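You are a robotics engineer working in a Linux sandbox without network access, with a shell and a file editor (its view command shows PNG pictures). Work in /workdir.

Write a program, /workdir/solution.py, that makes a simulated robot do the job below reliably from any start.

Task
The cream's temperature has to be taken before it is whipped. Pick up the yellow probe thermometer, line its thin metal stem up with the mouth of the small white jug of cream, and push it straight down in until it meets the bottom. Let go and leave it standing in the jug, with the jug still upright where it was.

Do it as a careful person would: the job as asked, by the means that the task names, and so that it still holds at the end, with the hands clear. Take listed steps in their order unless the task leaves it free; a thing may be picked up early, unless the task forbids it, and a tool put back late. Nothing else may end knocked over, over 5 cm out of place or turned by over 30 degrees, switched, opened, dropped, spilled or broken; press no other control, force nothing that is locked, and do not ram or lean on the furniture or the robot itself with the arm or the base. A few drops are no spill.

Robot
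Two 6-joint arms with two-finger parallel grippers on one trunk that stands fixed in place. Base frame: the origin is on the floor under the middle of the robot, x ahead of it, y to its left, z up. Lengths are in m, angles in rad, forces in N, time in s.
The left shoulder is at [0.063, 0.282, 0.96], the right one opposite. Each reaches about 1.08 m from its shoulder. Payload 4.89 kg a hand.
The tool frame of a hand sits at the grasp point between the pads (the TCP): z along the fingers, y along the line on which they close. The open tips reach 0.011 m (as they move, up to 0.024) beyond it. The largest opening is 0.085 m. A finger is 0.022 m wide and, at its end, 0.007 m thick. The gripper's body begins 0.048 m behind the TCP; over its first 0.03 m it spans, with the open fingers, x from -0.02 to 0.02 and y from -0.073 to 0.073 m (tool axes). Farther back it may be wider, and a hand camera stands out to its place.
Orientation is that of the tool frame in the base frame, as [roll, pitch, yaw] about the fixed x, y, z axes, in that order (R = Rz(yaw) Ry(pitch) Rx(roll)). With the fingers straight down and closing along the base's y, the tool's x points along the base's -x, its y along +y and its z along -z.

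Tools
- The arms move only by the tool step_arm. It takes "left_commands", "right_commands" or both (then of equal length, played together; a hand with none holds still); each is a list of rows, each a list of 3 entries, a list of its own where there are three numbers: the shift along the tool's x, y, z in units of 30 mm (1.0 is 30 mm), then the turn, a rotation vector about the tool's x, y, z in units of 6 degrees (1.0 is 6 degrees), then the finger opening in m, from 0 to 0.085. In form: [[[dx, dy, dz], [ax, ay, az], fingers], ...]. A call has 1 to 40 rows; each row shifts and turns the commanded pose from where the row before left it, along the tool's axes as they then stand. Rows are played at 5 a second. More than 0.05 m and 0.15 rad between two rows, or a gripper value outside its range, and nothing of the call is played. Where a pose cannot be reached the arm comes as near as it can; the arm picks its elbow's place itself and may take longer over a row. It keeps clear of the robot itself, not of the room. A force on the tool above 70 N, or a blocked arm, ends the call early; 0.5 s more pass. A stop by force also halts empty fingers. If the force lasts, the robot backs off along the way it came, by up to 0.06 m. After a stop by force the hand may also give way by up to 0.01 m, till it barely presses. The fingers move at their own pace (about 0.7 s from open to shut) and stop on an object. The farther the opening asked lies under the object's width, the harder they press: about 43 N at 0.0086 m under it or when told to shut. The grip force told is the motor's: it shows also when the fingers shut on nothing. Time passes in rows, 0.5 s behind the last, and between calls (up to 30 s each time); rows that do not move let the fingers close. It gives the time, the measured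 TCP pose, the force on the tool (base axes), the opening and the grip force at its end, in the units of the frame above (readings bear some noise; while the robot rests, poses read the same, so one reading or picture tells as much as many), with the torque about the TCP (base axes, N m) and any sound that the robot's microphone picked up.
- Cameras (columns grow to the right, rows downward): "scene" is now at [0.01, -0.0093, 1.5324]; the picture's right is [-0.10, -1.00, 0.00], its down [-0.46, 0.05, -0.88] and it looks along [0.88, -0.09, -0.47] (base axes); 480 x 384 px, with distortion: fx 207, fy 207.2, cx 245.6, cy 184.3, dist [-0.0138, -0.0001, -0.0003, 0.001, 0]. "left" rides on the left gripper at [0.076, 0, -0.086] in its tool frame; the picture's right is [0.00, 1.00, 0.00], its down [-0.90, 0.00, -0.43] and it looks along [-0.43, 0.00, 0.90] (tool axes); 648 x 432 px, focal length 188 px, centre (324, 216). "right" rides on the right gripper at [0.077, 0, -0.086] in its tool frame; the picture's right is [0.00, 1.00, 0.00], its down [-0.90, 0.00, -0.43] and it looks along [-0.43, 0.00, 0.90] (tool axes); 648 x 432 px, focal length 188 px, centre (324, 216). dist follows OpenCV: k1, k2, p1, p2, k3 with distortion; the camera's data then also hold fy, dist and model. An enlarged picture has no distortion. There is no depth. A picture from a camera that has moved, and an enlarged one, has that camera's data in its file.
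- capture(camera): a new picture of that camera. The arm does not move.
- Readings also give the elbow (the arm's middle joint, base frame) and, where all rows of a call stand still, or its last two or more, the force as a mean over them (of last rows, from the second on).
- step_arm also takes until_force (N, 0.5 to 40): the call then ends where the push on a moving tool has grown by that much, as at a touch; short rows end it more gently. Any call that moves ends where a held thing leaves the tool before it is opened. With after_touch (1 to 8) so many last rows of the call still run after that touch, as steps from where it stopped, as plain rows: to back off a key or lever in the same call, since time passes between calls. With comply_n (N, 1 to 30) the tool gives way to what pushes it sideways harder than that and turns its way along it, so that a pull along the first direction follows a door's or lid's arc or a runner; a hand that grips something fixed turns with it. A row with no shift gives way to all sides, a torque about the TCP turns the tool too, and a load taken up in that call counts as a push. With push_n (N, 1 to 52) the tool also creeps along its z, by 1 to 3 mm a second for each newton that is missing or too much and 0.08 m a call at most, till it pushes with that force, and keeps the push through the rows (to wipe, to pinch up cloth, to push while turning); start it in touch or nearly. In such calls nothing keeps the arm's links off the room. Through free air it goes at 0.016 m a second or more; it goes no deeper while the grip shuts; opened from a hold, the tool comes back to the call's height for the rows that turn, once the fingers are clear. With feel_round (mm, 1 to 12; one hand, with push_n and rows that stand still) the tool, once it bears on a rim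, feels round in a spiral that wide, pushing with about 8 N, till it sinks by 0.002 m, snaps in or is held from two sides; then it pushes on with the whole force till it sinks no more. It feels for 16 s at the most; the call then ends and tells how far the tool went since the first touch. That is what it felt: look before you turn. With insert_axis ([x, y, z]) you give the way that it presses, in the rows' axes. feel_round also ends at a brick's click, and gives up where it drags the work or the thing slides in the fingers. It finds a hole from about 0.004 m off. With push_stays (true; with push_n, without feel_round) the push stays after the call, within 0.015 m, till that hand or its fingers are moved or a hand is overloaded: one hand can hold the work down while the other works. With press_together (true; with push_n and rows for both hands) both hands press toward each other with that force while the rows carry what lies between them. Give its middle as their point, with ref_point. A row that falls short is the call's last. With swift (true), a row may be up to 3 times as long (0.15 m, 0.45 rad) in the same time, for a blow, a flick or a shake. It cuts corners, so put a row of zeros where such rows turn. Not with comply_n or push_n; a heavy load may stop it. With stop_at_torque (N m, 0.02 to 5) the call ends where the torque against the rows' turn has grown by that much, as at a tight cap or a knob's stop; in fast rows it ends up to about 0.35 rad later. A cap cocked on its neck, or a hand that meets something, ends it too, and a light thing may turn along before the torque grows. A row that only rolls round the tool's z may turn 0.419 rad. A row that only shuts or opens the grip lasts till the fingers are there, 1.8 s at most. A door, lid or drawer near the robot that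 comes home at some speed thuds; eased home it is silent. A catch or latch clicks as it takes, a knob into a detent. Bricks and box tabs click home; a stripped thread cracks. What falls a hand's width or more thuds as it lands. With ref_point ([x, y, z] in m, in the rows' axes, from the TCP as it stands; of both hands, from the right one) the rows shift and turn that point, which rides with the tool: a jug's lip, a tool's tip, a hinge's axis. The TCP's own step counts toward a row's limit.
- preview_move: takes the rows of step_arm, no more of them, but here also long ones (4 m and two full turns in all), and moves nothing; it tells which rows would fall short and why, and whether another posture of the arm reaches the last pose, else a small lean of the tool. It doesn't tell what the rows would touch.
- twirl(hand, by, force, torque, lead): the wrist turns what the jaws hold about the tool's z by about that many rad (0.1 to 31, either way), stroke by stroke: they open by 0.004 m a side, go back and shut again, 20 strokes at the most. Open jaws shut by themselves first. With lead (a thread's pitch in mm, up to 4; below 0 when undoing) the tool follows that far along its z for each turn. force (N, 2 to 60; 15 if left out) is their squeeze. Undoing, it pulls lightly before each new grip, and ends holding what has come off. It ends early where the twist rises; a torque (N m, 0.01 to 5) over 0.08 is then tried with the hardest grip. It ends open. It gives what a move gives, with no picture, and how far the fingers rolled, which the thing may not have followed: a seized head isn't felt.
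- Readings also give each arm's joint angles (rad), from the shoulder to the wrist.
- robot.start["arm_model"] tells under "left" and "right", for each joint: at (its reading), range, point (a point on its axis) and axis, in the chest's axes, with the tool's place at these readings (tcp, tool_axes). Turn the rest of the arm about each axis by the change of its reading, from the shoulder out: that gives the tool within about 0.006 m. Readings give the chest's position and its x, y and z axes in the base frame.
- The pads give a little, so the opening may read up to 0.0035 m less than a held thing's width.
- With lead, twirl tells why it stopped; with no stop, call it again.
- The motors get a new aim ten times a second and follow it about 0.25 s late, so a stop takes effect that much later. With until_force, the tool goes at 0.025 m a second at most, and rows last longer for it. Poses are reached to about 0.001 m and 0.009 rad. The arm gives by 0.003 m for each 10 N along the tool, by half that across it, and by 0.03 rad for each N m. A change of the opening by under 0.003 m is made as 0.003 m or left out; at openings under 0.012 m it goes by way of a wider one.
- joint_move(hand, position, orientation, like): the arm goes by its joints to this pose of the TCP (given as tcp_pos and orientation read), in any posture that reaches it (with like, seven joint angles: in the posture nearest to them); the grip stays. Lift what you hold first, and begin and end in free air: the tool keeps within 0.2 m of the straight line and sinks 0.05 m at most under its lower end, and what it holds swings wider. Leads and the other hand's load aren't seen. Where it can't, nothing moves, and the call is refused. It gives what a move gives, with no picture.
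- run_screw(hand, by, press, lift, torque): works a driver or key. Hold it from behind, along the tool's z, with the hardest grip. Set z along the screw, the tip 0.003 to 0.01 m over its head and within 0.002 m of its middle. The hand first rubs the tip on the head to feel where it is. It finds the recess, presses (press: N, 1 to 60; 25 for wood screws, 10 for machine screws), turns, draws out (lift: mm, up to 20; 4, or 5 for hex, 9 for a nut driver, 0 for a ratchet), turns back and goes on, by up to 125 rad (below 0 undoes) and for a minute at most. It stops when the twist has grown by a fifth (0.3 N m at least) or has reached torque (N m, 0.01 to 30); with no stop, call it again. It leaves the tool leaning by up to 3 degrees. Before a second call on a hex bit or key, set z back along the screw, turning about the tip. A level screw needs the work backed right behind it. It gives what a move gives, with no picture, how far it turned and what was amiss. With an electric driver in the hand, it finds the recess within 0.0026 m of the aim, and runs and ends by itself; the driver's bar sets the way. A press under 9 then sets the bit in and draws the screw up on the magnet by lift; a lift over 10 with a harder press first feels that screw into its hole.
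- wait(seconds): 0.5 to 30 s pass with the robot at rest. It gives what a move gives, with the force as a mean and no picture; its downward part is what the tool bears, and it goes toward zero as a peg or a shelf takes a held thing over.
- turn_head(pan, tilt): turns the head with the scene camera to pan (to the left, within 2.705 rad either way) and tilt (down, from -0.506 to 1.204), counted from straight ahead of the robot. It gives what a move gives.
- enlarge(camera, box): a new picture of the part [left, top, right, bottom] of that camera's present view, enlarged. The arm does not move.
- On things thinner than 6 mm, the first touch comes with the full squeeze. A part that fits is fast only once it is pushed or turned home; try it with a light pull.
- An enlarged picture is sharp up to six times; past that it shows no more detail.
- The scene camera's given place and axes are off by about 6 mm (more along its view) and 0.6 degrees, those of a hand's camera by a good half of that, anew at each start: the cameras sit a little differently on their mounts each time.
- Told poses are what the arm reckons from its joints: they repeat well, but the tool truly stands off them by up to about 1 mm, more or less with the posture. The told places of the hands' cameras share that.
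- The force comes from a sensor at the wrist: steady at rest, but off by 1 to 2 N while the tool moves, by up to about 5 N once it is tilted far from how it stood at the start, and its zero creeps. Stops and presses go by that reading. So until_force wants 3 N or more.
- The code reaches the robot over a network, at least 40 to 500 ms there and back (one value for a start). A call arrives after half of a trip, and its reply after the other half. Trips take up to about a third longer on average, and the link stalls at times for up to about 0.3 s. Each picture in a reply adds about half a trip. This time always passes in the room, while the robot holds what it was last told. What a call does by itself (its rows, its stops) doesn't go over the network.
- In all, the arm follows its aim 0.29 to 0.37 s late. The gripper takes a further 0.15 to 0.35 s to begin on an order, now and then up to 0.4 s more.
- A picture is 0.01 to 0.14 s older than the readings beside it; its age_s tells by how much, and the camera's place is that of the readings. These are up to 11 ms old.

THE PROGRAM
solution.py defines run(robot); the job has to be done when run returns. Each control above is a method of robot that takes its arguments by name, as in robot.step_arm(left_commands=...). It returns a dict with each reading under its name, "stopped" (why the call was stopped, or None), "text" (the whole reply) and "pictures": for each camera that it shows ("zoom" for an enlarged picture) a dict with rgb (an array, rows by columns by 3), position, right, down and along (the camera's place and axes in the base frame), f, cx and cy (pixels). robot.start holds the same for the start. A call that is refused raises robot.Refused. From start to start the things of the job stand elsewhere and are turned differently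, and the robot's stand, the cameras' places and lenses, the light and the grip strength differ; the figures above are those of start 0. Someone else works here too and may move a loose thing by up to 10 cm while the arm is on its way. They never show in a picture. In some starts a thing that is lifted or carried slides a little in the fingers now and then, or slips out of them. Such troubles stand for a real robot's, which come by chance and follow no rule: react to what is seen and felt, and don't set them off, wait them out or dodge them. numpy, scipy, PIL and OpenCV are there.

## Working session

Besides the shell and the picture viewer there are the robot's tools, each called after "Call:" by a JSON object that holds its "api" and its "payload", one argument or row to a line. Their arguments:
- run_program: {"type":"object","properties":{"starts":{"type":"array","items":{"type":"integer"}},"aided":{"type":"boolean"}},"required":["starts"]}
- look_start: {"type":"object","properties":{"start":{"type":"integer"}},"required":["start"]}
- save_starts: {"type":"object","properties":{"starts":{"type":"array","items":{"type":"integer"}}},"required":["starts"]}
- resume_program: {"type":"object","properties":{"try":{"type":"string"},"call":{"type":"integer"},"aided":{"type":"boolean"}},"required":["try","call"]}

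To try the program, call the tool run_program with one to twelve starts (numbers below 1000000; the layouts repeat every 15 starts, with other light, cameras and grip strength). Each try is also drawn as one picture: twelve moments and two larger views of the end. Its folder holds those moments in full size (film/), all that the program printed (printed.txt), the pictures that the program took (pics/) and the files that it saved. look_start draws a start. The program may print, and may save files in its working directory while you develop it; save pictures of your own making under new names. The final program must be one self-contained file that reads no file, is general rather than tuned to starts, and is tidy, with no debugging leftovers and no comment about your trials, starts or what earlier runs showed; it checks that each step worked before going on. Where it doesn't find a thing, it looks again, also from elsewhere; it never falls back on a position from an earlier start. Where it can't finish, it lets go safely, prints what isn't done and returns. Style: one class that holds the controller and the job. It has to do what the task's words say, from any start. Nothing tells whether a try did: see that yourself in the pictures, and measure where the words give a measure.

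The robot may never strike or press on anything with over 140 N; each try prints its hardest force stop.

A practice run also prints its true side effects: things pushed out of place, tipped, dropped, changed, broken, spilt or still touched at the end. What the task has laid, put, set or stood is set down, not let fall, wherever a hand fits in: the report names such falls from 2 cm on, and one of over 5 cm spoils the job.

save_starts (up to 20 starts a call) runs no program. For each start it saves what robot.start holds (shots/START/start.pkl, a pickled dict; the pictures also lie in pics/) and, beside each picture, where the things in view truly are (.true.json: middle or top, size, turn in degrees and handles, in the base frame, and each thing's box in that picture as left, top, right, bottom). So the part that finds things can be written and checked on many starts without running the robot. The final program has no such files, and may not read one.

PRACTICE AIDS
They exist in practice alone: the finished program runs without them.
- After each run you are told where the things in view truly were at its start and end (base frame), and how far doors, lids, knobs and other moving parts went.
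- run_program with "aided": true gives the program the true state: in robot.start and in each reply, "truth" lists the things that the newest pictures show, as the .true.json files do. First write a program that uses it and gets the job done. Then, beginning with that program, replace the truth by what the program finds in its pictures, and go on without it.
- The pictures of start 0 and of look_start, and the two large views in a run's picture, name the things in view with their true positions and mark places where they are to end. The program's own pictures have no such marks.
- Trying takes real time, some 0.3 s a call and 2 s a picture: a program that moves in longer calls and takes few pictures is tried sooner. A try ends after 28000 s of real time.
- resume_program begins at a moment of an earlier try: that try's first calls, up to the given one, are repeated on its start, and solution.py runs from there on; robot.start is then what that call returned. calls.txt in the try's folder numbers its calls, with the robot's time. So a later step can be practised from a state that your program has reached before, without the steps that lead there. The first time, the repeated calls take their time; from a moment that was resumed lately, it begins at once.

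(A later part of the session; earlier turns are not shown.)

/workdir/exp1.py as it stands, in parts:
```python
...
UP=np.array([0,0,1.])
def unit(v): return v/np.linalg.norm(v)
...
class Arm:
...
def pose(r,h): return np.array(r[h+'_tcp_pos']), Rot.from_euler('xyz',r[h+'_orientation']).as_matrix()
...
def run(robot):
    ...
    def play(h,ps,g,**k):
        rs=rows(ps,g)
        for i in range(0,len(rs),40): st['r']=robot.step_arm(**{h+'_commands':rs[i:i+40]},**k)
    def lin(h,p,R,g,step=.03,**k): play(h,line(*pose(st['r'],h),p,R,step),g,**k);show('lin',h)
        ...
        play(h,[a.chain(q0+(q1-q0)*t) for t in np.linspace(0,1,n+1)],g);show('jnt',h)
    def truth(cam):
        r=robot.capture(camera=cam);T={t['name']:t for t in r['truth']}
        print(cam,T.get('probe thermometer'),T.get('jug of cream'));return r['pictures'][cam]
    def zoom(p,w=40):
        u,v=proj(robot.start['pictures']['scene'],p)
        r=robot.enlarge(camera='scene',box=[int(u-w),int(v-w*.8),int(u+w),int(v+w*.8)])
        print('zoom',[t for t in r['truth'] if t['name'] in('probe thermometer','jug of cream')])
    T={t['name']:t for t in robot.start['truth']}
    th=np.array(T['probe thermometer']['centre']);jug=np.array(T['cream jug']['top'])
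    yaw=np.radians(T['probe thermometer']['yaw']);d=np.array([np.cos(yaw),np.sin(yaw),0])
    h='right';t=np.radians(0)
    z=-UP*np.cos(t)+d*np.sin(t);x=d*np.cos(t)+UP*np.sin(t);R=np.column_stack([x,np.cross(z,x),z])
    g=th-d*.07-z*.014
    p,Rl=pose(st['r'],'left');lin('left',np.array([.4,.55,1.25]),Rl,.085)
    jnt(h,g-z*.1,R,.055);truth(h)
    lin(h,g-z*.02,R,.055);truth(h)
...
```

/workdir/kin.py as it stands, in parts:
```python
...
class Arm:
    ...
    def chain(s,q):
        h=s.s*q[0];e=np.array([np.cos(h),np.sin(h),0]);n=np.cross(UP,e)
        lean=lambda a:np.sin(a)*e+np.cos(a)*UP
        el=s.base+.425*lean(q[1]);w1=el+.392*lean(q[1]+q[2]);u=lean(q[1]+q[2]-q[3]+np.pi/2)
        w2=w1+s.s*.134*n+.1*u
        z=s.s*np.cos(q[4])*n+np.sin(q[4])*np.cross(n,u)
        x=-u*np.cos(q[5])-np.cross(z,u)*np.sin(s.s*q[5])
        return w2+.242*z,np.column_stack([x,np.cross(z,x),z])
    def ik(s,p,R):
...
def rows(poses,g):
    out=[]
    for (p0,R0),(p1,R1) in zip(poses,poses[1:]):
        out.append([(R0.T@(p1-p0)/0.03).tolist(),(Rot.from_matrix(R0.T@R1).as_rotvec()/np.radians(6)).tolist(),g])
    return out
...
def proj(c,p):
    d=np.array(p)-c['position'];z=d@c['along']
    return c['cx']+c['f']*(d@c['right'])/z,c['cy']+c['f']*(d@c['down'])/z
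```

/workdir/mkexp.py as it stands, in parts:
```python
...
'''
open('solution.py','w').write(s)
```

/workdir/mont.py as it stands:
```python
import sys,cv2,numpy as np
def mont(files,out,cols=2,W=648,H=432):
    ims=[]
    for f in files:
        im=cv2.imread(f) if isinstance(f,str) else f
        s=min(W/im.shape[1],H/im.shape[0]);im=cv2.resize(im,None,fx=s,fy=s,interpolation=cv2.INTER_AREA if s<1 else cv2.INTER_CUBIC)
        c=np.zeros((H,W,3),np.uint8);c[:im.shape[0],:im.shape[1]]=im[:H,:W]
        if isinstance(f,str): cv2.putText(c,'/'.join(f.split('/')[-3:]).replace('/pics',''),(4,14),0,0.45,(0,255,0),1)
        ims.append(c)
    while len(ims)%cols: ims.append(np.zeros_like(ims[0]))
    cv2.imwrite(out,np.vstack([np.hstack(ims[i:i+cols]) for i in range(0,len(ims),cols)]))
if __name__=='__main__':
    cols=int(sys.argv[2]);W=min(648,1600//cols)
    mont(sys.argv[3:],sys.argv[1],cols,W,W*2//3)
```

```bash
cd /workdir; cat > mkexp2.py <<'E'
import sys
s=open('exp1.py').read()
i=s.index("    T={t['name']:t for t in robot.start['truth']}")
s=s[:i]+f'''
    h='right';p,R=pose(st['r'],h);z=R[:,2].copy();z[2]=0;z=unit(z);y=np.cross(z,-UP)
    R0=np.column_stack([-UP,y,z])
    def brief(tag):
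        r=st['r'];T={{t['name']:t for t in r['truth']}};t=T['probe thermometer']
        e=np.degrees(Rot.from_matrix(R0.T@pose(r,h)[1]).as_rotvec()).round(2)
        if tag!='lin': print(tag,e,r['right_contact_force'][2],r['right_tcp_pos'][2],t['centre'],t['yaw'],t['tilt'])
        return t['tilt']
    show=lambda a,b:brief(a)
    tip=np.array([.2,0,.014])
    lin(h,p-UP*.125,R,0.,step=.01,until_force=4)
    lin(h,p-UP*.15,R,0.,step=.002,until_force=4)
    p,R=pose(st['r'],h);tp=p+R@tip
    for dy,dz in {sys.argv[1]}:
        R1=R0@Rot.from_rotvec(np.radians([0,dy,dz])).as_matrix()
        for k in range(2): lin(h,tp-R1@tip,R1,0.)
        brief('set %s %s'%(dy,dz))
        st['r']=robot.step_arm(right_commands=[[[0,0,0],[0,0,0],.03]]*8)
        if brief('  open')!=90: break
        st['r']=robot.step_arm(right_commands=[[[0,0,0],[0,0,0],0.]]*3);brief('  shut')
        p,R=pose(st['r'],h);tp=p+R@tip
'''
open('solution.py','w').write(s)
E
python3 mkexp2.py "[(0,0),(0,0),(0,0),(.2,0),(0,0),(.3,0),(0,0),(.4,0),(0,0),(.5,0),(0,0),(.7,0)]"
```

```text
(no output)
```

Call:
{"api": "resume_program", "payload": {
  "try": "004_start0",
  "call": 15,
  "aided": true
}}

```text
start 0: the program ran to its end; ended at 43 s after 9 calls; force stops 0; side effects: cream jug tipped; spilled 212 ml or g; cream jug was pushed out of place; something was spilt; picture: runs/012_start0/film.png
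truly, at the start (base frame, m): probe thermometer middle [0.811, -0.224, 0.882], turned -122.0 degrees; cream jug top [0.7, 0.273, 0.874], turned -122.0 degrees; cream whipper whisk middle [0.801, -0.478, 1.192], turned to 0.0 degrees (shut 0.0, open 360.0); jug of cream middle [0.712, 0.292, 0.925], turned -122.0 degrees; whipper bowl middle [0.843, -0.493, 0.969], turned -90.0 degrees
truly, at the end (base frame, m): cream jug top [0.724, 0.268, 0.909], turned -81.0 degrees; jug of cream middle [0.77, 0.298, 0.902], turned -81.0 degrees
truly, parts that move: cream whipper whisk turns from 0 (shut) to 360 (open) degrees: 0 at the start, 0 to 0 on the way, 0 at the end
set 0 0 [0.   0.07 0.14] -0.1 1.0756 [0.7, 0.273, 1.004] 144.0 90
  open [0.11 0.07 0.14] -0.3 1.0751 [0.699, 0.275, 1.004] -36.0 90
  shut [0.17 0.11 0.19] -0.4 1.0751 [0.7, 0.273, 1.004] 120.0 90
set 0 0 [ 0.17 -0.25 -0.11] -0.6 1.0748 [0.7, 0.274, 1.004] 20.0 90
  open [ 0.11 -0.31 -0.12] -0.3 1.0748 [0.886, 0.318, 0.882] -152.0 0
```

```bash
cd /workdir; cat > mkexp3.py <<'E'
import sys
az,lean,foot,side=map(float,sys.argv[1:5])
s=open('exp1.py').read()
i=s.index("    T={t['name']:t for t in robot.start['truth']}")
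s=s[:i]+f'''
    h='right';p,R=pose(st['r'],h);z=R[:,2]
    def brief(tag):
        r=st['r'];T={{t['name']:t for t in r['truth']}};t=T['probe thermometer'];j=T['jug of cream']
        print(tag,r['right_contact_force'],t['centre'],t['yaw'],t['tilt'],t['foot_top_z'],j['centre'],j['tilt'],j['foot_top_z'])
    show=lambda a,b:brief(a)
    tip=np.array([.2,0,.014])
    lin(h,p-UP*.125,R,0.,step=.01,until_force=4)
    lin(h,p-UP*.15,R,0.,step=.002,until_force=4)
    p,R=pose(st['r'],h);tp=p+R@tip
    w=Rot.from_rotvec(UP*np.radians({az})).as_matrix()@z;w[2]=0;w=unit(w);ax=np.cross(UP,w)
    ps=[]
    for t in np.linspace(0,1,21):
        a=np.radians({lean})*t;R1=Rot.from_rotvec(ax*a).as_matrix()@R
        ps.append((tp-w*{foot}*min(1,t*1.3)+ax*{side}*t+UP*(.002*np.sin(a)-.0007)-R1@tip,R1))
    ps[0]=(p,R)
    play(h,ps[:17],0.);brief('lean');play(h,ps[16:],0.);brief('lean')
    p,R=pose(st['r'],h)
    play(h,[(p,R)]*2,.028);brief('open')
    play(h,[(p,R)]*2,.034);brief('open')
    lin(h,p,R,.06)
    lin(h,p-R[:,2]*.06,R,.06,step=.008)
    st['r']=robot.wait(seconds=10);brief('end')
'''
open('solution.py','w').write(s)
E
python3 mkexp3.py 90 33 .033 0
```

```text
(no output)
```

Call:
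{"api": "resume_program", "payload": {
  "try": "004_start0",
  "call": 15,
  "aided": true
}}

```text
start 0: the program ran to its end; ended at 55 s after 9 calls; force stops 0; side effects: none; picture: runs/013_start0/film.png
truly, at the start (base frame, m): probe thermometer middle [0.811, -0.224, 0.882], turned -122.0 degrees; cream jug top [0.7, 0.273, 0.874], turned -122.0 degrees; cream whipper whisk middle [0.801, -0.478, 1.192], turned to 0.0 degrees (shut 0.0, open 360.0); jug of cream middle [0.712, 0.292, 0.925], turned -122.0 degrees; whipper bowl middle [0.843, -0.493, 0.969], turned -90.0 degrees
truly, at the end (base frame, m): probe thermometer middle [0.674, 0.301, 0.983], turned -48.0 degrees; jug of cream middle [0.713, 0.292, 0.925], turned -122.0 degrees
truly, parts that move: cream whipper whisk turns from 0 (shut) to 360 (open) degrees: 0 at the start, 0 to 0 on the way, 0 at the end
lin [2.4, -0.4, -0.6] [0.7, 0.273, 1.018] 4.0 90 [0.888, 1.148] [0.712, 0.292, 0.925] 0 [0.87, 0.98]
lin [2.7, -0.1, 0.1] [0.7, 0.273, 1.004] 11.0 90 [0.874, 1.134] [0.712, 0.292, 0.925] 0 [0.87, 0.98]
lean [2.7, 1.4, 2.2] [0.684, 0.291, 0.991] -48.0 90 [0.869, 1.113] [0.713, 0.292, 0.925] 0 [0.87, 0.98]
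lean [2.3, -0.1, 0.7] [0.675, 0.3, 0.984] -48.0 90 [0.868, 1.099] [0.713, 0.292, 0.925] 0 [0.87, 0.98]
open [2.0, 0.0, -1.0] [0.674, 0.301, 0.983] -48.0 90 [0.868, 1.098] [0.713, 0.292, 0.925] 0 [0.87, 0.98]
open [2.5, -0.2, -0.2] [0.674, 0.301, 0.983] -48.0 90 [0.868, 1.097] [0.713, 0.292, 0.925] 0 [0.87, 0.98]
lin [2.5, 0.0, -0.7] [0.674, 0.301, 0.983] -48.0 90 [0.868, 1.097] [0.713, 0.292, 0.925] 0 [0.87, 0.98]
lin [2.9, 0.6, -0.5] [0.674, 0.301, 0.983] -48.0 90 [0.868, 1.097] [0.713, 0.292, 0.925] 0 [0.87, 0.98]
end [3.0, 0.7, -0.6] [0.674, 0.301, 0.983] -48.0 90 [0.868, 1.097] [0.713, 0.292, 0.925] 0 [0.87, 0.98]
```

```bash
cd /workdir; python3 mkexp3.py 0 31 .029 0.005
```

```text
(no output)
```

Call:
{"api": "resume_program", "payload": {
  "try": "004_start0",
  "call": 15,
  "aided": true
}}

```text
start 0: the program ran to its end; ended at 54 s after 9 calls; force stops 0; side effects: none; picture: runs/014_start0/film.png
truly, at the start (base frame, m): probe thermometer middle [0.811, -0.224, 0.882], turned -122.0 degrees; cream jug top [0.7, 0.273, 0.874], turned -122.0 degrees; cream whipper whisk middle [0.801, -0.478, 1.192], turned to 0.0 degrees (shut 0.0, open 360.0); jug of cream middle [0.712, 0.292, 0.925], turned -122.0 degrees; whipper bowl middle [0.843, -0.493, 0.969], turned -90.0 degrees
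truly, at the end (base frame, m): probe thermometer middle [0.728, 0.301, 0.982], turned -142.0 degrees; cream jug top [0.7, 0.273, 0.874], turned -122.0 degrees; jug of cream middle [0.712, 0.292, 0.925], turned -122.0 degrees
truly, parts that move: cream whipper whisk turns from 0 (shut) to 360 (open) degrees: 0 at the start, 0 to 0 on the way, 0 at the end
lin [2.2, -0.1, -0.9] [0.7, 0.273, 1.018] 4.0 90 [0.888, 1.148] [0.712, 0.292, 0.925] 0 [0.87, 0.98]
lin [2.9, 0.2, -0.2] [0.7, 0.273, 1.004] 14.0 90 [0.874, 1.134] [0.712, 0.292, 0.925] 0 [0.87, 0.98]
lean [2.1, -1.1, 0.8] [0.715, 0.293, 0.993] -139.0 65 [0.87, 1.116] [0.712, 0.292, 0.925] 0 [0.87, 0.98]
lean [1.5, -0.6, -0.4] [0.724, 0.301, 0.986] -138.0 59 [0.869, 1.104] [0.712, 0.292, 0.925] 0 [0.87, 0.98]
open [2.1, -0.6, -0.5] [0.727, 0.303, 0.983] -139.0 56 [0.868, 1.097] [0.712, 0.292, 0.925] 0 [0.87, 0.98]
open [1.7, -0.7, -0.6] [0.727, 0.302, 0.983] -140.0 56 [0.868, 1.097] [0.712, 0.292, 0.925] 0 [0.87, 0.98]
lin [1.9, -1.0, -0.9] [0.728, 0.301, 0.982] -142.0 56 [0.868, 1.097] [0.712, 0.292, 0.925] 0 [0.87, 0.98]
lin [1.6, -0.4, -0.4] [0.728, 0.301, 0.982] -142.0 56 [0.868, 1.097] [0.712, 0.292, 0.925] 0 [0.87, 0.98]
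end [2.1, -0.3, -0.8] [0.728, 0.301, 0.982] -142.0 56 [0.868, 1.097] [0.712, 0.292, 0.925] 0 [0.87, 0.98]
```

```bash
cd /workdir; python3 mkexp3.py -70 33 .039 0.005
```

```text
(no output)
```

Call:
{"api": "resume_program", "payload": {
  "try": "004_start0",
  "call": 15,
  "aided": true
}}

```text
start 0: the program ran to its end; ended at 54 s after 9 calls; force stops 0; side effects: none; picture: runs/015_start0/film.png
truly, at the start (base frame, m): probe thermometer middle [0.811, -0.224, 0.882], turned -122.0 degrees; cream jug top [0.7, 0.273, 0.874], turned -122.0 degrees; cream whipper whisk middle [0.801, -0.478, 1.192], turned to 0.0 degrees (shut 0.0, open 360.0); jug of cream middle [0.712, 0.292, 0.925], turned -122.0 degrees; whipper bowl middle [0.843, -0.493, 0.969], turned -90.0 degrees
truly, at the end (base frame, m): probe thermometer middle [0.73, 0.261, 0.982], turned 151.0 degrees; cream jug top [0.694, 0.278, 0.874], turned -124.0 degrees; jug of cream middle [0.707, 0.297, 0.925], turned -124.0 degrees; sugar dredger middle [1.05, 0.027, 0.917], turned -90.0 degrees
truly, parts that move: cream whipper whisk turns from 0 (shut) to 360 (open) degrees: 0 at the start, 0 to 0 on the way, 0 at the end
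lin [2.2, -0.1, -0.9] [0.7, 0.273, 1.018] 4.0 90 [0.888, 1.148] [0.712, 0.292, 0.925] 0 [0.87, 0.98]
lin [2.9, 0.2, -0.2] [0.7, 0.273, 1.004] 14.0 90 [0.874, 1.134] [0.712, 0.292, 0.925] 0 [0.87, 0.98]
lean [3.9, -0.2, 2.1] [0.718, 0.268, 0.991] 151.0 81 [0.868, 1.115] [0.708, 0.296, 0.925] 0 [0.87, 0.98]
lean [1.3, 0.1, -0.1] [0.729, 0.263, 0.984] 152.0 79 [0.867, 1.101] [0.707, 0.297, 0.925] 0 [0.87, 0.98]
open [2.4, -0.3, -0.6] [0.73, 0.262, 0.983] 152.0 79 [0.867, 1.099] [0.707, 0.297, 0.925] 0 [0.87, 0.98]
open [2.0, 0.1, -0.8] [0.73, 0.261, 0.982] 151.0 79 [0.866, 1.098] [0.707, 0.297, 0.925] 0 [0.87, 0.98]
lin [2.1, 0.0, -1.0] [0.73, 0.261, 0.982] 151.0 79 [0.866, 1.098] [0.707, 0.297, 0.925] 0 [0.87, 0.98]
lin [2.5, 0.0, -0.4] [0.73, 0.261, 0.982] 151.0 79 [0.866, 1.098] [0.707, 0.297, 0.925] 0 [0.87, 0.98]
end [2.3, -0.1, -0.3] [0.73, 0.261, 0.982] 151.0 79 [0.866, 1.098] [0.707, 0.297, 0.925] 0 [0.87, 0.98]
```

```bash
cd /workdir; cat kin.py > solution.py; cat >> solution.py <<'E'
def run(robot):
    import json
    s=robot.start;cmd={}
    DOWN=np.diag([-1.,1,-1])
    for h,sg in(('left',1),('right',-1)):
        p,R=pose(s,h);p1=np.array([.38,sg*.48,1.2])
        cmd[h+'_commands']=rows([(p+(p1-p)*t,R) for t in np.linspace(0,1,16)],.085)
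    r=robot.step_arm(**cmd);r=robot.turn_head(pan=0.,tilt=.58)
    T={}
    r=robot.capture(camera='scene');T.update({t['name']:t for t in r['truth']})
    for u in (100,220):
        r=robot.enlarge(camera='scene',box=[u,120,u+160,248]);T.update({t['name']:t for t in r['truth']})
    c=r=robot.capture(camera='scene')['pictures']['scene']
    for n in('probe thermometer','jug of cream','sugar dredger'):
        if n in T:
            u,v=proj(c,T[n]['centre']);robot.enlarge(camera='scene',box=[int(u-40),int(v-32),int(u+40),int(v+32)])
    json.dump(T,open('truth.json','w'))
E
```

```text
(no output)
```

Call:
{"api": "run_program", "payload": {
  "starts": [0,1,2,3,4,5,6,7,8,9,10,11],
  "aided": true
}}

```text
start 0: the program ran to its end; ended at 6 s after 7 calls; force stops 0; side effects: none; picture: runs/016_start0/film.png
truly, at the start (base frame, m): probe thermometer middle [0.811, -0.224, 0.882], turned -122.0 degrees; cream jug top [0.7, 0.273, 0.874], turned -122.0 degrees; cream whipper whisk middle [0.801, -0.478, 1.192], turned to 0.0 degrees (shut 0.0, open 360.0); jug of cream middle [0.712, 0.292, 0.925], turned -122.0 degrees; whipper bowl middle [0.843, -0.493, 0.969], turned -90.0 degrees
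truly, at the end (base frame, m): probe thermometer middle [0.811, -0.224, 0.882], turned -122.0 degrees; cream jug top [0.7, 0.273, 0.874], turned -122.0 degrees; cream whipper whisk middle [0.801, -0.478, 1.192], turned to 0.0 degrees (shut 0.0, open 360.0)
truly, parts that move: cream whipper whisk turns from 0 (shut) to 360 (open) degrees: 0 at the start, 0 to 0 on the way, 0 at the end

start 1: the program ran to its end; ended at 6 s after 7 calls; force stops 0; side effects: none; picture: runs/016_start1/film.png
truly, at the start (base frame, m): probe thermometer middle [0.902, 0.005, 0.882], turned 175.0 degrees; cream jug top [0.801, 0.14, 0.874], turned 137.0 degrees; jug of cream middle [0.818, 0.124, 0.925], turned 137.0 degrees; whipper bowl middle [0.893, -0.493, 0.969], turned -90.0 degrees
truly, at the end (base frame, m): probe thermometer middle [0.902, 0.005, 0.882], turned 175.0 degrees; cream jug top [0.801, 0.14, 0.874], turned 137.0 degrees

start 2: the program ran to its end; ended at 9 s after 7 calls; force stops 0; side effects: none; picture: runs/016_start2/film.png
truly, at the start (base frame, m): probe thermometer middle [0.761, -0.113, 0.882], turned -125.0 degrees; cream jug top [0.704, 0.249, 0.874], turned 147.0 degrees; jug of cream middle [0.723, 0.236, 0.925], turned 147.0 degrees; sugar dredger middle [0.908, -0.15, 0.917], turned -90.0 degrees; cream whipper whisk middle [0.751, -0.528, 1.192], turned to 0.0 degrees (shut 0.0, open 360.0)
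truly, at the end (base frame, m): probe thermometer middle [0.761, -0.113, 0.882], turned -125.0 degrees; cream jug top [0.704, 0.249, 0.874], turned 147.0 degrees; cream whipper whisk middle [0.751, -0.528, 1.192], turned to 0.0 degrees (shut 0.0, open 360.0)
truly, parts that move: cream whipper whisk turns from 0 (shut) to 360 (open) degrees: 0 at the start, 0 to 0 on the way, 0 at the end

start 3: the program ran to its end; ended at 5 s after 7 calls; force stops 0; side effects: none; picture: runs/016_start3/film.png
truly, at the start (base frame, m): probe thermometer middle [0.755, -0.072, 0.882], turned -86.0 degrees; jug of cream middle [0.872, 0.147, 0.925], turned -107.0 degrees
truly, at the end (base frame, m): probe thermometer middle [0.755, -0.072, 0.882], turned -86.0 degrees

start 4: the program ran to its end; ended at 5 s after 7 calls; force stops 0; side effects: none; picture: runs/016_start4/film.png
truly, at the start (base frame, m): probe thermometer middle [0.857, 0.043, 0.882], turned 108.0 degrees; cream jug top [0.799, 0.291, 0.874], turned 28.0 degrees; jug of cream middle [0.779, 0.28, 0.925], turned 28.0 degrees
truly, at the end (base frame, m): probe thermometer middle [0.857, 0.043, 0.882], turned 108.0 degrees; cream jug top [0.799, 0.291, 0.874], turned 28.0 degrees; cream whipper whisk middle [0.751, -0.478, 1.192], turned to 0.0 degrees (shut 0.0, open 360.0)
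truly, parts that move: cream whipper whisk turns from 0 (shut) to 360 (open) degrees: 0 at the start, 0 to 0 on the way, 0 at the end

start 5: the program ran to its end; ended at 6 s after 7 calls; force stops 0; side effects: none; picture: runs/016_start5/film.png
truly, at the start (base frame, m): probe thermometer middle [0.945, -0.091, 0.882], turned -63.0 degrees; jug of cream middle [0.756, 0.008, 0.925], turned -131.0 degrees
truly, at the end (base frame, m): probe thermometer middle [0.945, -0.091, 0.882], turned -63.0 degrees; cream jug top [0.741, -0.009, 0.874], turned -131.0 degrees

start 6: the program ran to its end; ended at 5 s after 7 calls; force stops 0; side effects: none; picture: runs/016_start6/film.png
truly, at the start (base frame, m): probe thermometer middle [0.935, -0.229, 0.882], turned -57.0 degrees; cream jug top [0.786, 0.258, 0.874], turned -134.0 degrees; jug of cream middle [0.802, 0.274, 0.925], turned -134.0 degrees; cream whipper whisk middle [0.851, -0.478, 1.192], turned to 0.0 degrees (shut 0.0, open 360.0)
truly, at the end (base frame, m): probe thermometer middle [0.935, -0.229, 0.882], turned -57.0 degrees; cream jug top [0.786, 0.258, 0.874], turned -134.0 degrees
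truly, parts that move: cream whipper whisk turns from 0 (shut) to 360 (open) degrees: 0 at the start, 0 to 0 on the way, 0 at the end

start 7: the program ran to its end; ended at 8 s after 7 calls; force stops 0; side effects: none; picture: runs/016_start7/film.png
truly, at the start (base frame, m): probe thermometer middle [0.79, 0.155, 0.882], turned -115.0 degrees; cream jug top [0.966, 0.21, 0.874], turned -52.0 degrees
truly, at the end (base frame, m): probe thermometer middle [0.79, 0.155, 0.882], turned -115.0 degrees; cream jug top [0.966, 0.21, 0.874], turned -52.0 degrees; cream whipper whisk middle [0.801, -0.428, 1.192], turned to 0.0 degrees (shut 0.0, open 360.0)
truly, parts that move: cream whipper whisk turns from 0 (shut) to 360 (open) degrees: 0 at the start, 0 to 0 on the way, 0 at the end

start 8: the program ran to its end; ended at 7 s after 7 calls; force stops 0; side effects: none; picture: runs/016_start8/film.png
truly, at the start (base frame, m): probe thermometer middle [0.788, 0.184, 0.882], turned 132.0 degrees; cream jug top [0.958, 0.396, 0.874], turned -26.0 degrees
truly, at the end (base frame, m): probe thermometer middle [0.788, 0.184, 0.882], turned 132.0 degrees; cream jug top [0.958, 0.396, 0.874], turned -26.0 degrees

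start 9: the program ran to its end; ended at 5 s after 7 calls; force stops 0; side effects: none; picture: runs/016_start9/film.png
truly, at the start (base frame, m): probe thermometer middle [0.857, -0.195, 0.882], turned -40.0 degrees; cream jug top [0.773, 0.039, 0.874], turned 93.0 degrees; cream whipper whisk middle [0.801, -0.428, 1.192], turned to 0.0 degrees (shut 0.0, open 360.0); jug of cream middle [0.774, 0.016, 0.925], turned 93.0 degrees; whipper bowl middle [0.843, -0.443, 0.969], turned -90.0 degrees
truly, at the end (base frame, m): probe thermometer middle [0.857, -0.195, 0.882], turned -40.0 degrees; cream jug top [0.773, 0.039, 0.874], turned 93.0 degrees; cream whipper whisk middle [0.801, -0.428, 1.192], turned to 0.0 degrees (shut 0.0, open 360.0)
truly, parts that move: cream whipper whisk turns from 0 (shut) to 360 (open) degrees: 0 at the start, 0 to 0 on the way, 0 at the end

start 10: the program ran to its end; ended at 6 s after 7 calls; force stops 0; side effects: none; picture: runs/016_start10/film.png
truly, at the start (base frame, m): probe thermometer middle [0.772, -0.211, 0.882], turned -14.0 degrees; cream jug top [0.867, 0.072, 0.874], turned 152.0 degrees; cream whipper whisk middle [0.801, -0.478, 1.192], turned to 0.0 degrees (shut 0.0, open 360.0); whipper bowl middle [0.843, -0.493, 0.969], turned -90.0 degrees; jug of cream middle [0.887, 0.061, 0.925], turned 152.0 degrees; cream whipper middle [0.895, -0.512, 0.987], turned -110.0 degrees; cream whipper head middle [0.972, -0.54, 1.239], turned to 55.0 degrees (shut 0.0, open 55.0)
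truly, at the end (base frame, m): probe thermometer middle [0.772, -0.211, 0.882], turned -14.0 degrees; cream jug top [0.867, 0.072, 0.874], turned 152.0 degrees; cream whipper whisk middle [0.801, -0.478, 1.192], turned to 0.0 degrees (shut 0.0, open 360.0)
truly, parts that move: cream whipper whisk turns from 0 (shut) to 360 (open) degrees: 0 at the start, 0 to 0 on the way, 0 at the end; cream whipper head turns from 0 (shut) to 55 (open) degrees: 55 at the start, 55 to 55 on the way, 55 at the end

start 11: the program ran to its end; ended at 6 s after 7 calls; force stops 0; side effects: none; picture: runs/016_start11/film.png
truly, at the start (base frame, m): probe thermometer middle [0.837, -0.09, 0.882], turned -144.0 degrees; cream jug top [1.013, 0.143, 0.874], turned -121.0 degrees; cream whipper whisk middle [0.801, -0.428, 1.192], turned to 0.0 degrees (shut 0.0, open 360.0)
truly, at the end (base frame, m): probe thermometer middle [0.837, -0.09, 0.882], turned -144.0 degrees; cream jug top [1.013, 0.143, 0.874], turned -121.0 degrees; cream whipper whisk middle [0.801, -0.428, 1.192], turned to 0.0 degrees (shut 0.0, open 360.0)
truly, parts that move: cream whipper whisk turns from 0 (shut) to 360 (open) degrees: 0 at the start, 0 to 0 on the way, 0 at the end
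```

Call:
{"api": "run_program", "payload": {
  "starts": [12,13,14],
  "aided": true
}}

```text
start 12: the program ran to its end; ended at 8 s after 7 calls; force stops 0; side effects: none; picture: runs/017_start12/film.png
truly, at the start (base frame, m): probe thermometer middle [0.851, -0.276, 0.882], turned 158.0 degrees; cream jug top [0.86, 0.163, 0.874], turned -139.0 degrees; jug of cream middle [0.877, 0.178, 0.925], turned -139.0 degrees; whipper bowl middle [0.843, -0.493, 0.969], turned -90.0 degrees
truly, at the end (base frame, m): probe thermometer middle [0.851, -0.276, 0.882], turned 158.0 degrees; cream whipper whisk middle [0.801, -0.478, 1.192], turned to 0.0 degrees (shut 0.0, open 360.0)
truly, parts that move: cream whipper whisk turns from 0 (shut) to 360 (open) degrees: 0 at the start, 0 to 0 on the way, 0 at the end

start 13: the program ran to its end; ended at 6 s after 7 calls; force stops 0; side effects: none; picture: runs/017_start13/film.png
truly, at the start (base frame, m): probe thermometer middle [0.864, -0.105, 0.882], turned -14.0 degrees; cream jug top [1.04, 0.272, 0.874], turned 144.0 degrees; cream whipper whisk middle [0.801, -0.478, 1.192], turned to 0.0 degrees (shut 0.0, open 360.0)
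truly, at the end (base frame, m): probe thermometer middle [0.864, -0.105, 0.882], turned -14.0 degrees; cream jug top [1.04, 0.272, 0.874], turned 144.0 degrees; cream whipper whisk middle [0.801, -0.478, 1.192], turned to 0.0 degrees (shut 0.0, open 360.0)
truly, parts that move: cream whipper whisk turns from 0 (shut) to 360 (open) degrees: 0 at the start, 0 to 0 on the way, 0 at the end

start 14: the program ran to its end; ended at 8 s after 7 calls; force stops 0; side effects: none; picture: runs/017_start14/film.png
truly, at the start (base frame, m): probe thermometer middle [0.84, -0.276, 0.882], turned 17.0 degrees; cream jug top [1.091, 0.298, 0.874], turned 161.0 degrees; cream whipper whisk middle [0.851, -0.478, 1.192], turned to 0.0 degrees (shut 0.0, open 360.0); whipper bowl middle [0.893, -0.493, 0.969], turned -90.0 degrees; cream whipper middle [0.945, -0.512, 0.987], turned -110.0 degrees
truly, at the end (base frame, m): probe thermometer middle [0.84, -0.276, 0.882], turned 17.0 degrees; cream jug top [1.091, 0.298, 0.874], turned 161.0 degrees
truly, parts that move: cream whipper whisk turns from 0 (shut) to 360 (open) degrees: 0 at the start, 0 to 0 on the way, 0 at the end
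```

```bash
cd /workdir; ls runs/016_start0 runs/016_start0/pics; python3 mont.py m.png 3 runs/016_start{0,7}/pics/00{3_scene,4_zoom,5_zoom}.png runs/017_start{12,14}/pics/00{3_scene,4_zoom,5_zoom}.png
```

```text
runs/016_start0:
calls.txt
film
film.png
pics
printed.txt
solution.py
truth.json

runs/016_start0/pics:
000_left.json
000_left.png
000_right.json
000_right.png
000_scene.json
000_scene.png
003_scene.json
003_scene.png
004_zoom.json
004_zoom.png
005_zoom.json
005_zoom.png
006_scene.json
006_scene.png
007_zoom.json
007_zoom.png[ WARN:0@0.035] global loadsave.cpp:275 findDecoder imread_('runs/016_start7/pics/003_scene.png'): can't open/read file: check file path/integrity
Traceback (most recent call last):
  File "/workdir/mont.py", line 14, in <module>
    mont(sys.argv[3:],sys.argv[1],cols,W,W*2//3)
    ~~~~^^^^^^^^^^^^^^^^^^^^^^^^^^^^^^^^^^^^^^^^
  File "/workdir/mont.py", line 6, in mont
    s=min(W/im.shape[1],H/im.shape[0]);im=cv2.resize(im,None,fx=s,fy=s,interpolation=cv2.INTER_AREA if s<1 else cv2.INTER_CUBIC)
            ^^^^^^^^
AttributeError: 'NoneType' object has no attribute 'shape'
```

View /workdir/m.png

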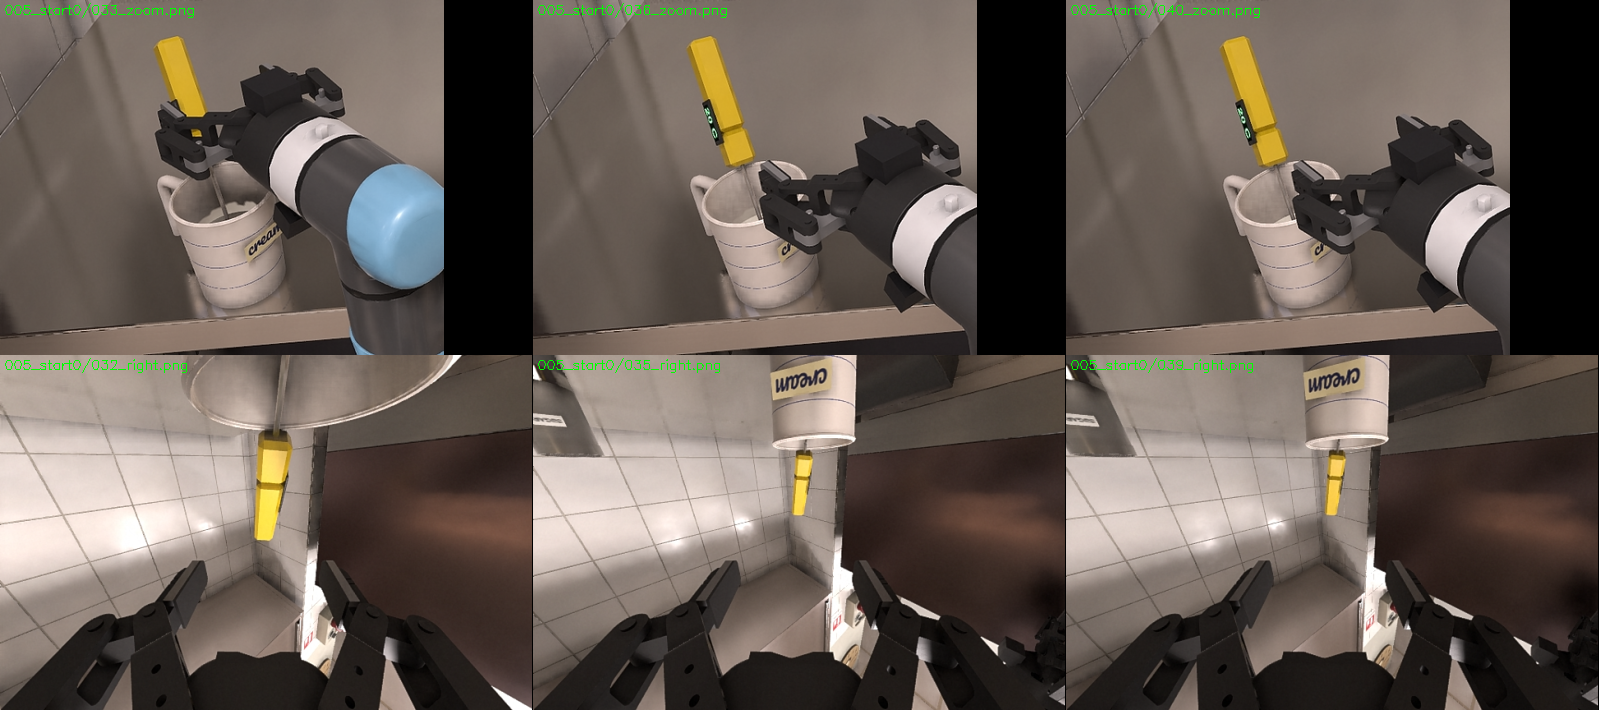

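```bash
cd /workdir; ls runs/016_start7/pics | tr '\n' ' '; F=""; for d in 016_start0 016_start7 017_start14; do F="$F $(ls runs/$d/pics/*.png | sed -n 4,6p)"; done; python3 mont.py m.png 3 $F
```

```text
000_left.json 000_left.png 000_right.json 000_right.png 000_scene.json 000_scene.png 004_scene.json 004_scene.png 005_zoom.json 005_zoom.png 006_zoom.json 006_zoom.png 007_scene.json 007_scene.png 008_zoom.json 008_zoom.png 
```

View /workdir/m.png

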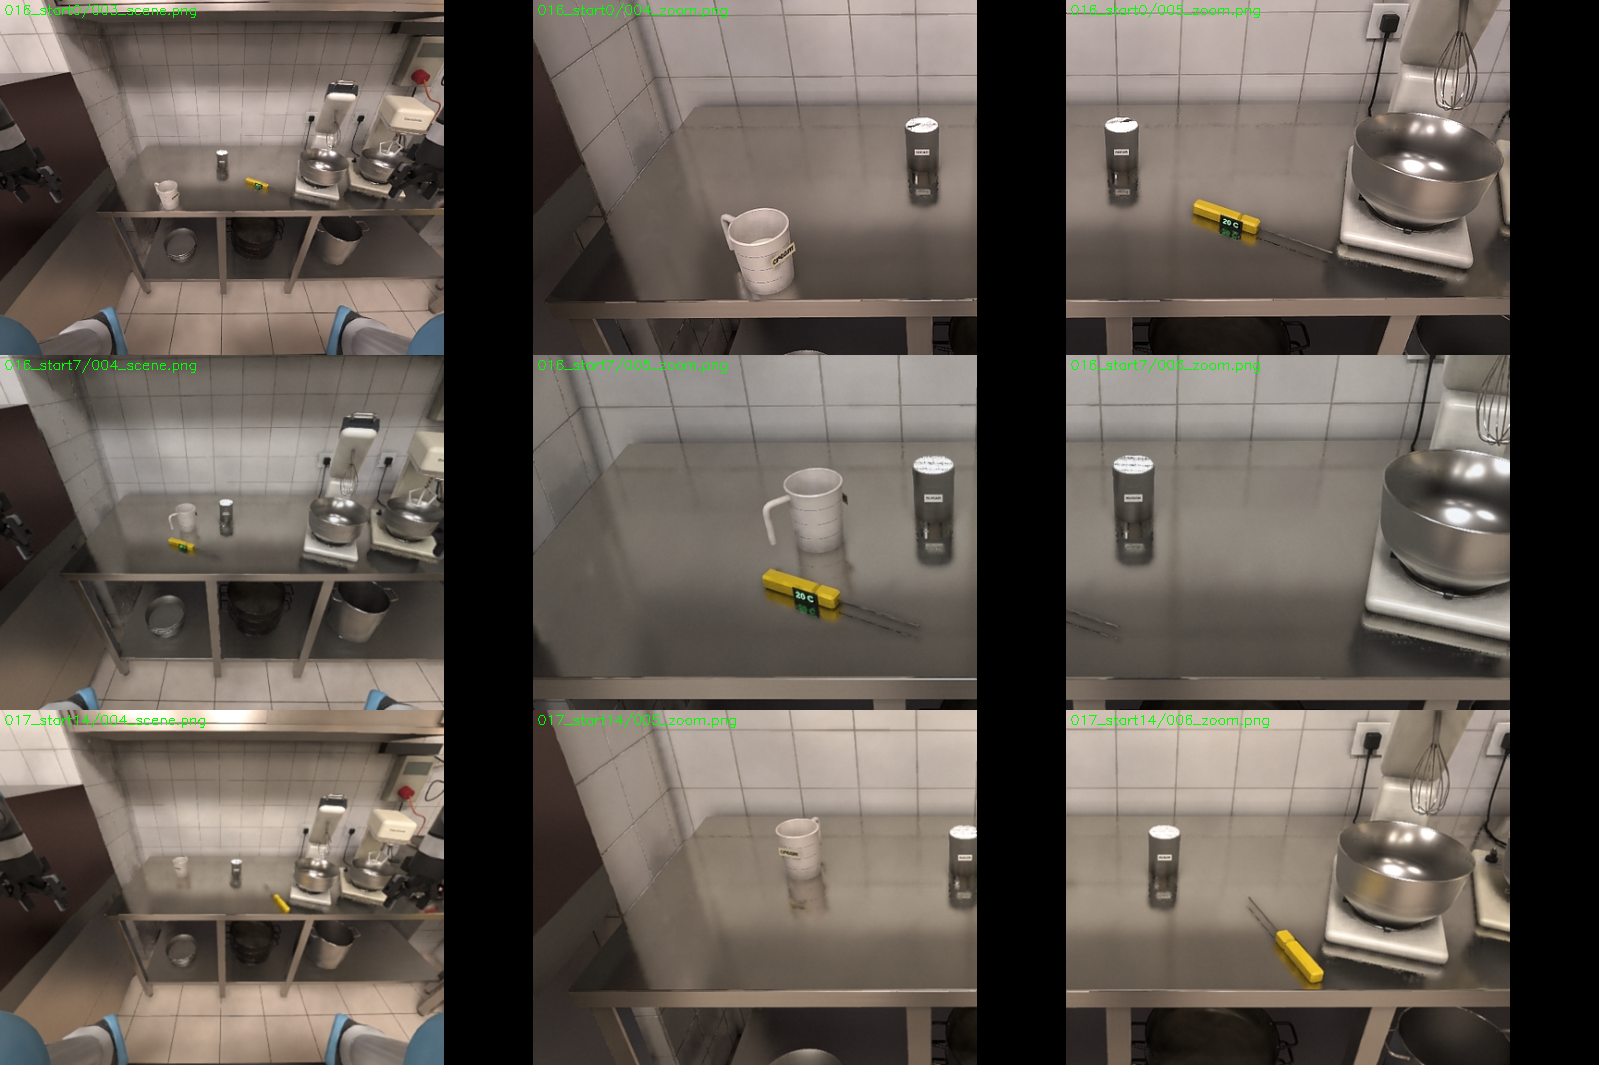

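```bash
cd /workdir; cat kin.py > solution.py; cat >> solution.py <<'E'
def run(robot):
    s=robot.start;cmd={}
    for h,sg in(('left',1),('right',-1)):
        p,R=pose(s,h);p1=np.array([.38,sg*.48,1.2])
        cmd[h+'_commands']=rows([(p+(p1-p)*t,R) for t in np.linspace(0,1,16)],.085)
    r=robot.step_arm(**cmd)
    def go(h,p,z):
        nonlocal r
        z=unit(np.array(z,float));x=unit(UP-z*z[2]);R=np.column_stack([x,np.cross(z,x),z])
        a=Arm(h);q0=a.ik(*pose(r,h));q1=a.ik(np.array(p),R);print(q1)
        if abs(q1[5])>2.9: q1[5]=np.sign(q1[5])*2.9
        ps=[a.chain(q0+(q1-q0)*t) for t in np.linspace(0,1,61)]
        rs=rows(ps,.085)
        for i in (0,30): r=robot.step_arm(**{h+'_commands':rs[i:i+30]})
        print(r['stopped'],r[h+'_tcp_pos'])
        robot.capture(camera=h)
    go('left',[.75,-.05,1.2],[.5,-.85,0.1])
    go('left',[.62,-.05,1.25],[.7,-.3,0.25])
    go('left',[.5,.45,1.25],[1,.25,0.1])
    go('right',[.55,-.3,1.2],[1,-.3,0.1])
    go('right',[.55,.05,1.25],[.5,.85,0.1])
E
```

```text
(no output)
```

Call:
{"api": "run_program", "payload": {
  "starts": [0]
}}

```text
start 0: the program ran to its end; ended at 72 s after 16 calls; force stops 0; side effects: none; picture: runs/018_start0/film.png
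truly, at the start (base frame, m): probe thermometer middle [0.811, -0.224, 0.882], turned -122.0 degrees; cream jug top [0.7, 0.273, 0.874], turned -122.0 degrees; cream whipper whisk middle [0.801, -0.478, 1.192], turned to 0.0 degrees (shut 0.0, open 360.0); jug of cream middle [0.712, 0.292, 0.925], turned -122.0 degrees; whipper bowl middle [0.843, -0.493, 0.969], turned -90.0 degrees
truly, at the end (base frame, m): probe thermometer middle [0.811, -0.224, 0.882], turned -122.0 degrees; cream jug top [0.7, 0.273, 0.874], turned -122.0 degrees; jug of cream middle [0.712, 0.292, 0.925], turned -122.0 degrees
truly, parts that move: cream whipper whisk turns from 0 (shut) to 360 (open) degrees: 0 at the start, 0 to 0 on the way, 0 at the end; cream whipper head turns from 0 (shut) to 55 (open) degrees: 55 at the start, 55 to 55 on the way, 55 at the end
[ 0.21707402  0.74101523  1.35597791  3.81565954  0.75427191 -3.0334604 ]
None [0.7516, -0.0497, 1.1993]
[0.56455817 0.54839913 1.6911658  4.13135738 1.72243491 3.09140871]
None [0.6195, -0.0494, 1.2491]
[-0.56204194 -0.35200559  2.55547575  3.87601746  1.255266   -3.1099184 ]
None [0.4996, 0.4498, 1.2499]
[0.19980161 0.12951346 2.32852093 4.13703555 2.05961892 3.09062604]
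None [0.5505, -0.2999, 1.1991]
[ 0.31864284  0.31807671  1.90260699  3.92560143  0.8548369  -3.05326198]
None [0.5493, 0.0505, 1.2505]
```

```bash
cd /workdir; ls runs/018_start0/pics/*.png; python3 mont.py m.png 2 $(ls runs/018_start0/pics/*.png | tail -5)
```

```text
runs/018_start0/pics/000_left.png
runs/018_start0/pics/000_right.png
runs/018_start0/pics/000_scene.png
runs/018_start0/pics/006_left.png
runs/018_start0/pics/011_left.png
runs/018_start0/pics/016_left.png
runs/018_start0/pics/021_right.png
runs/018_start0/pics/026_right.png
```

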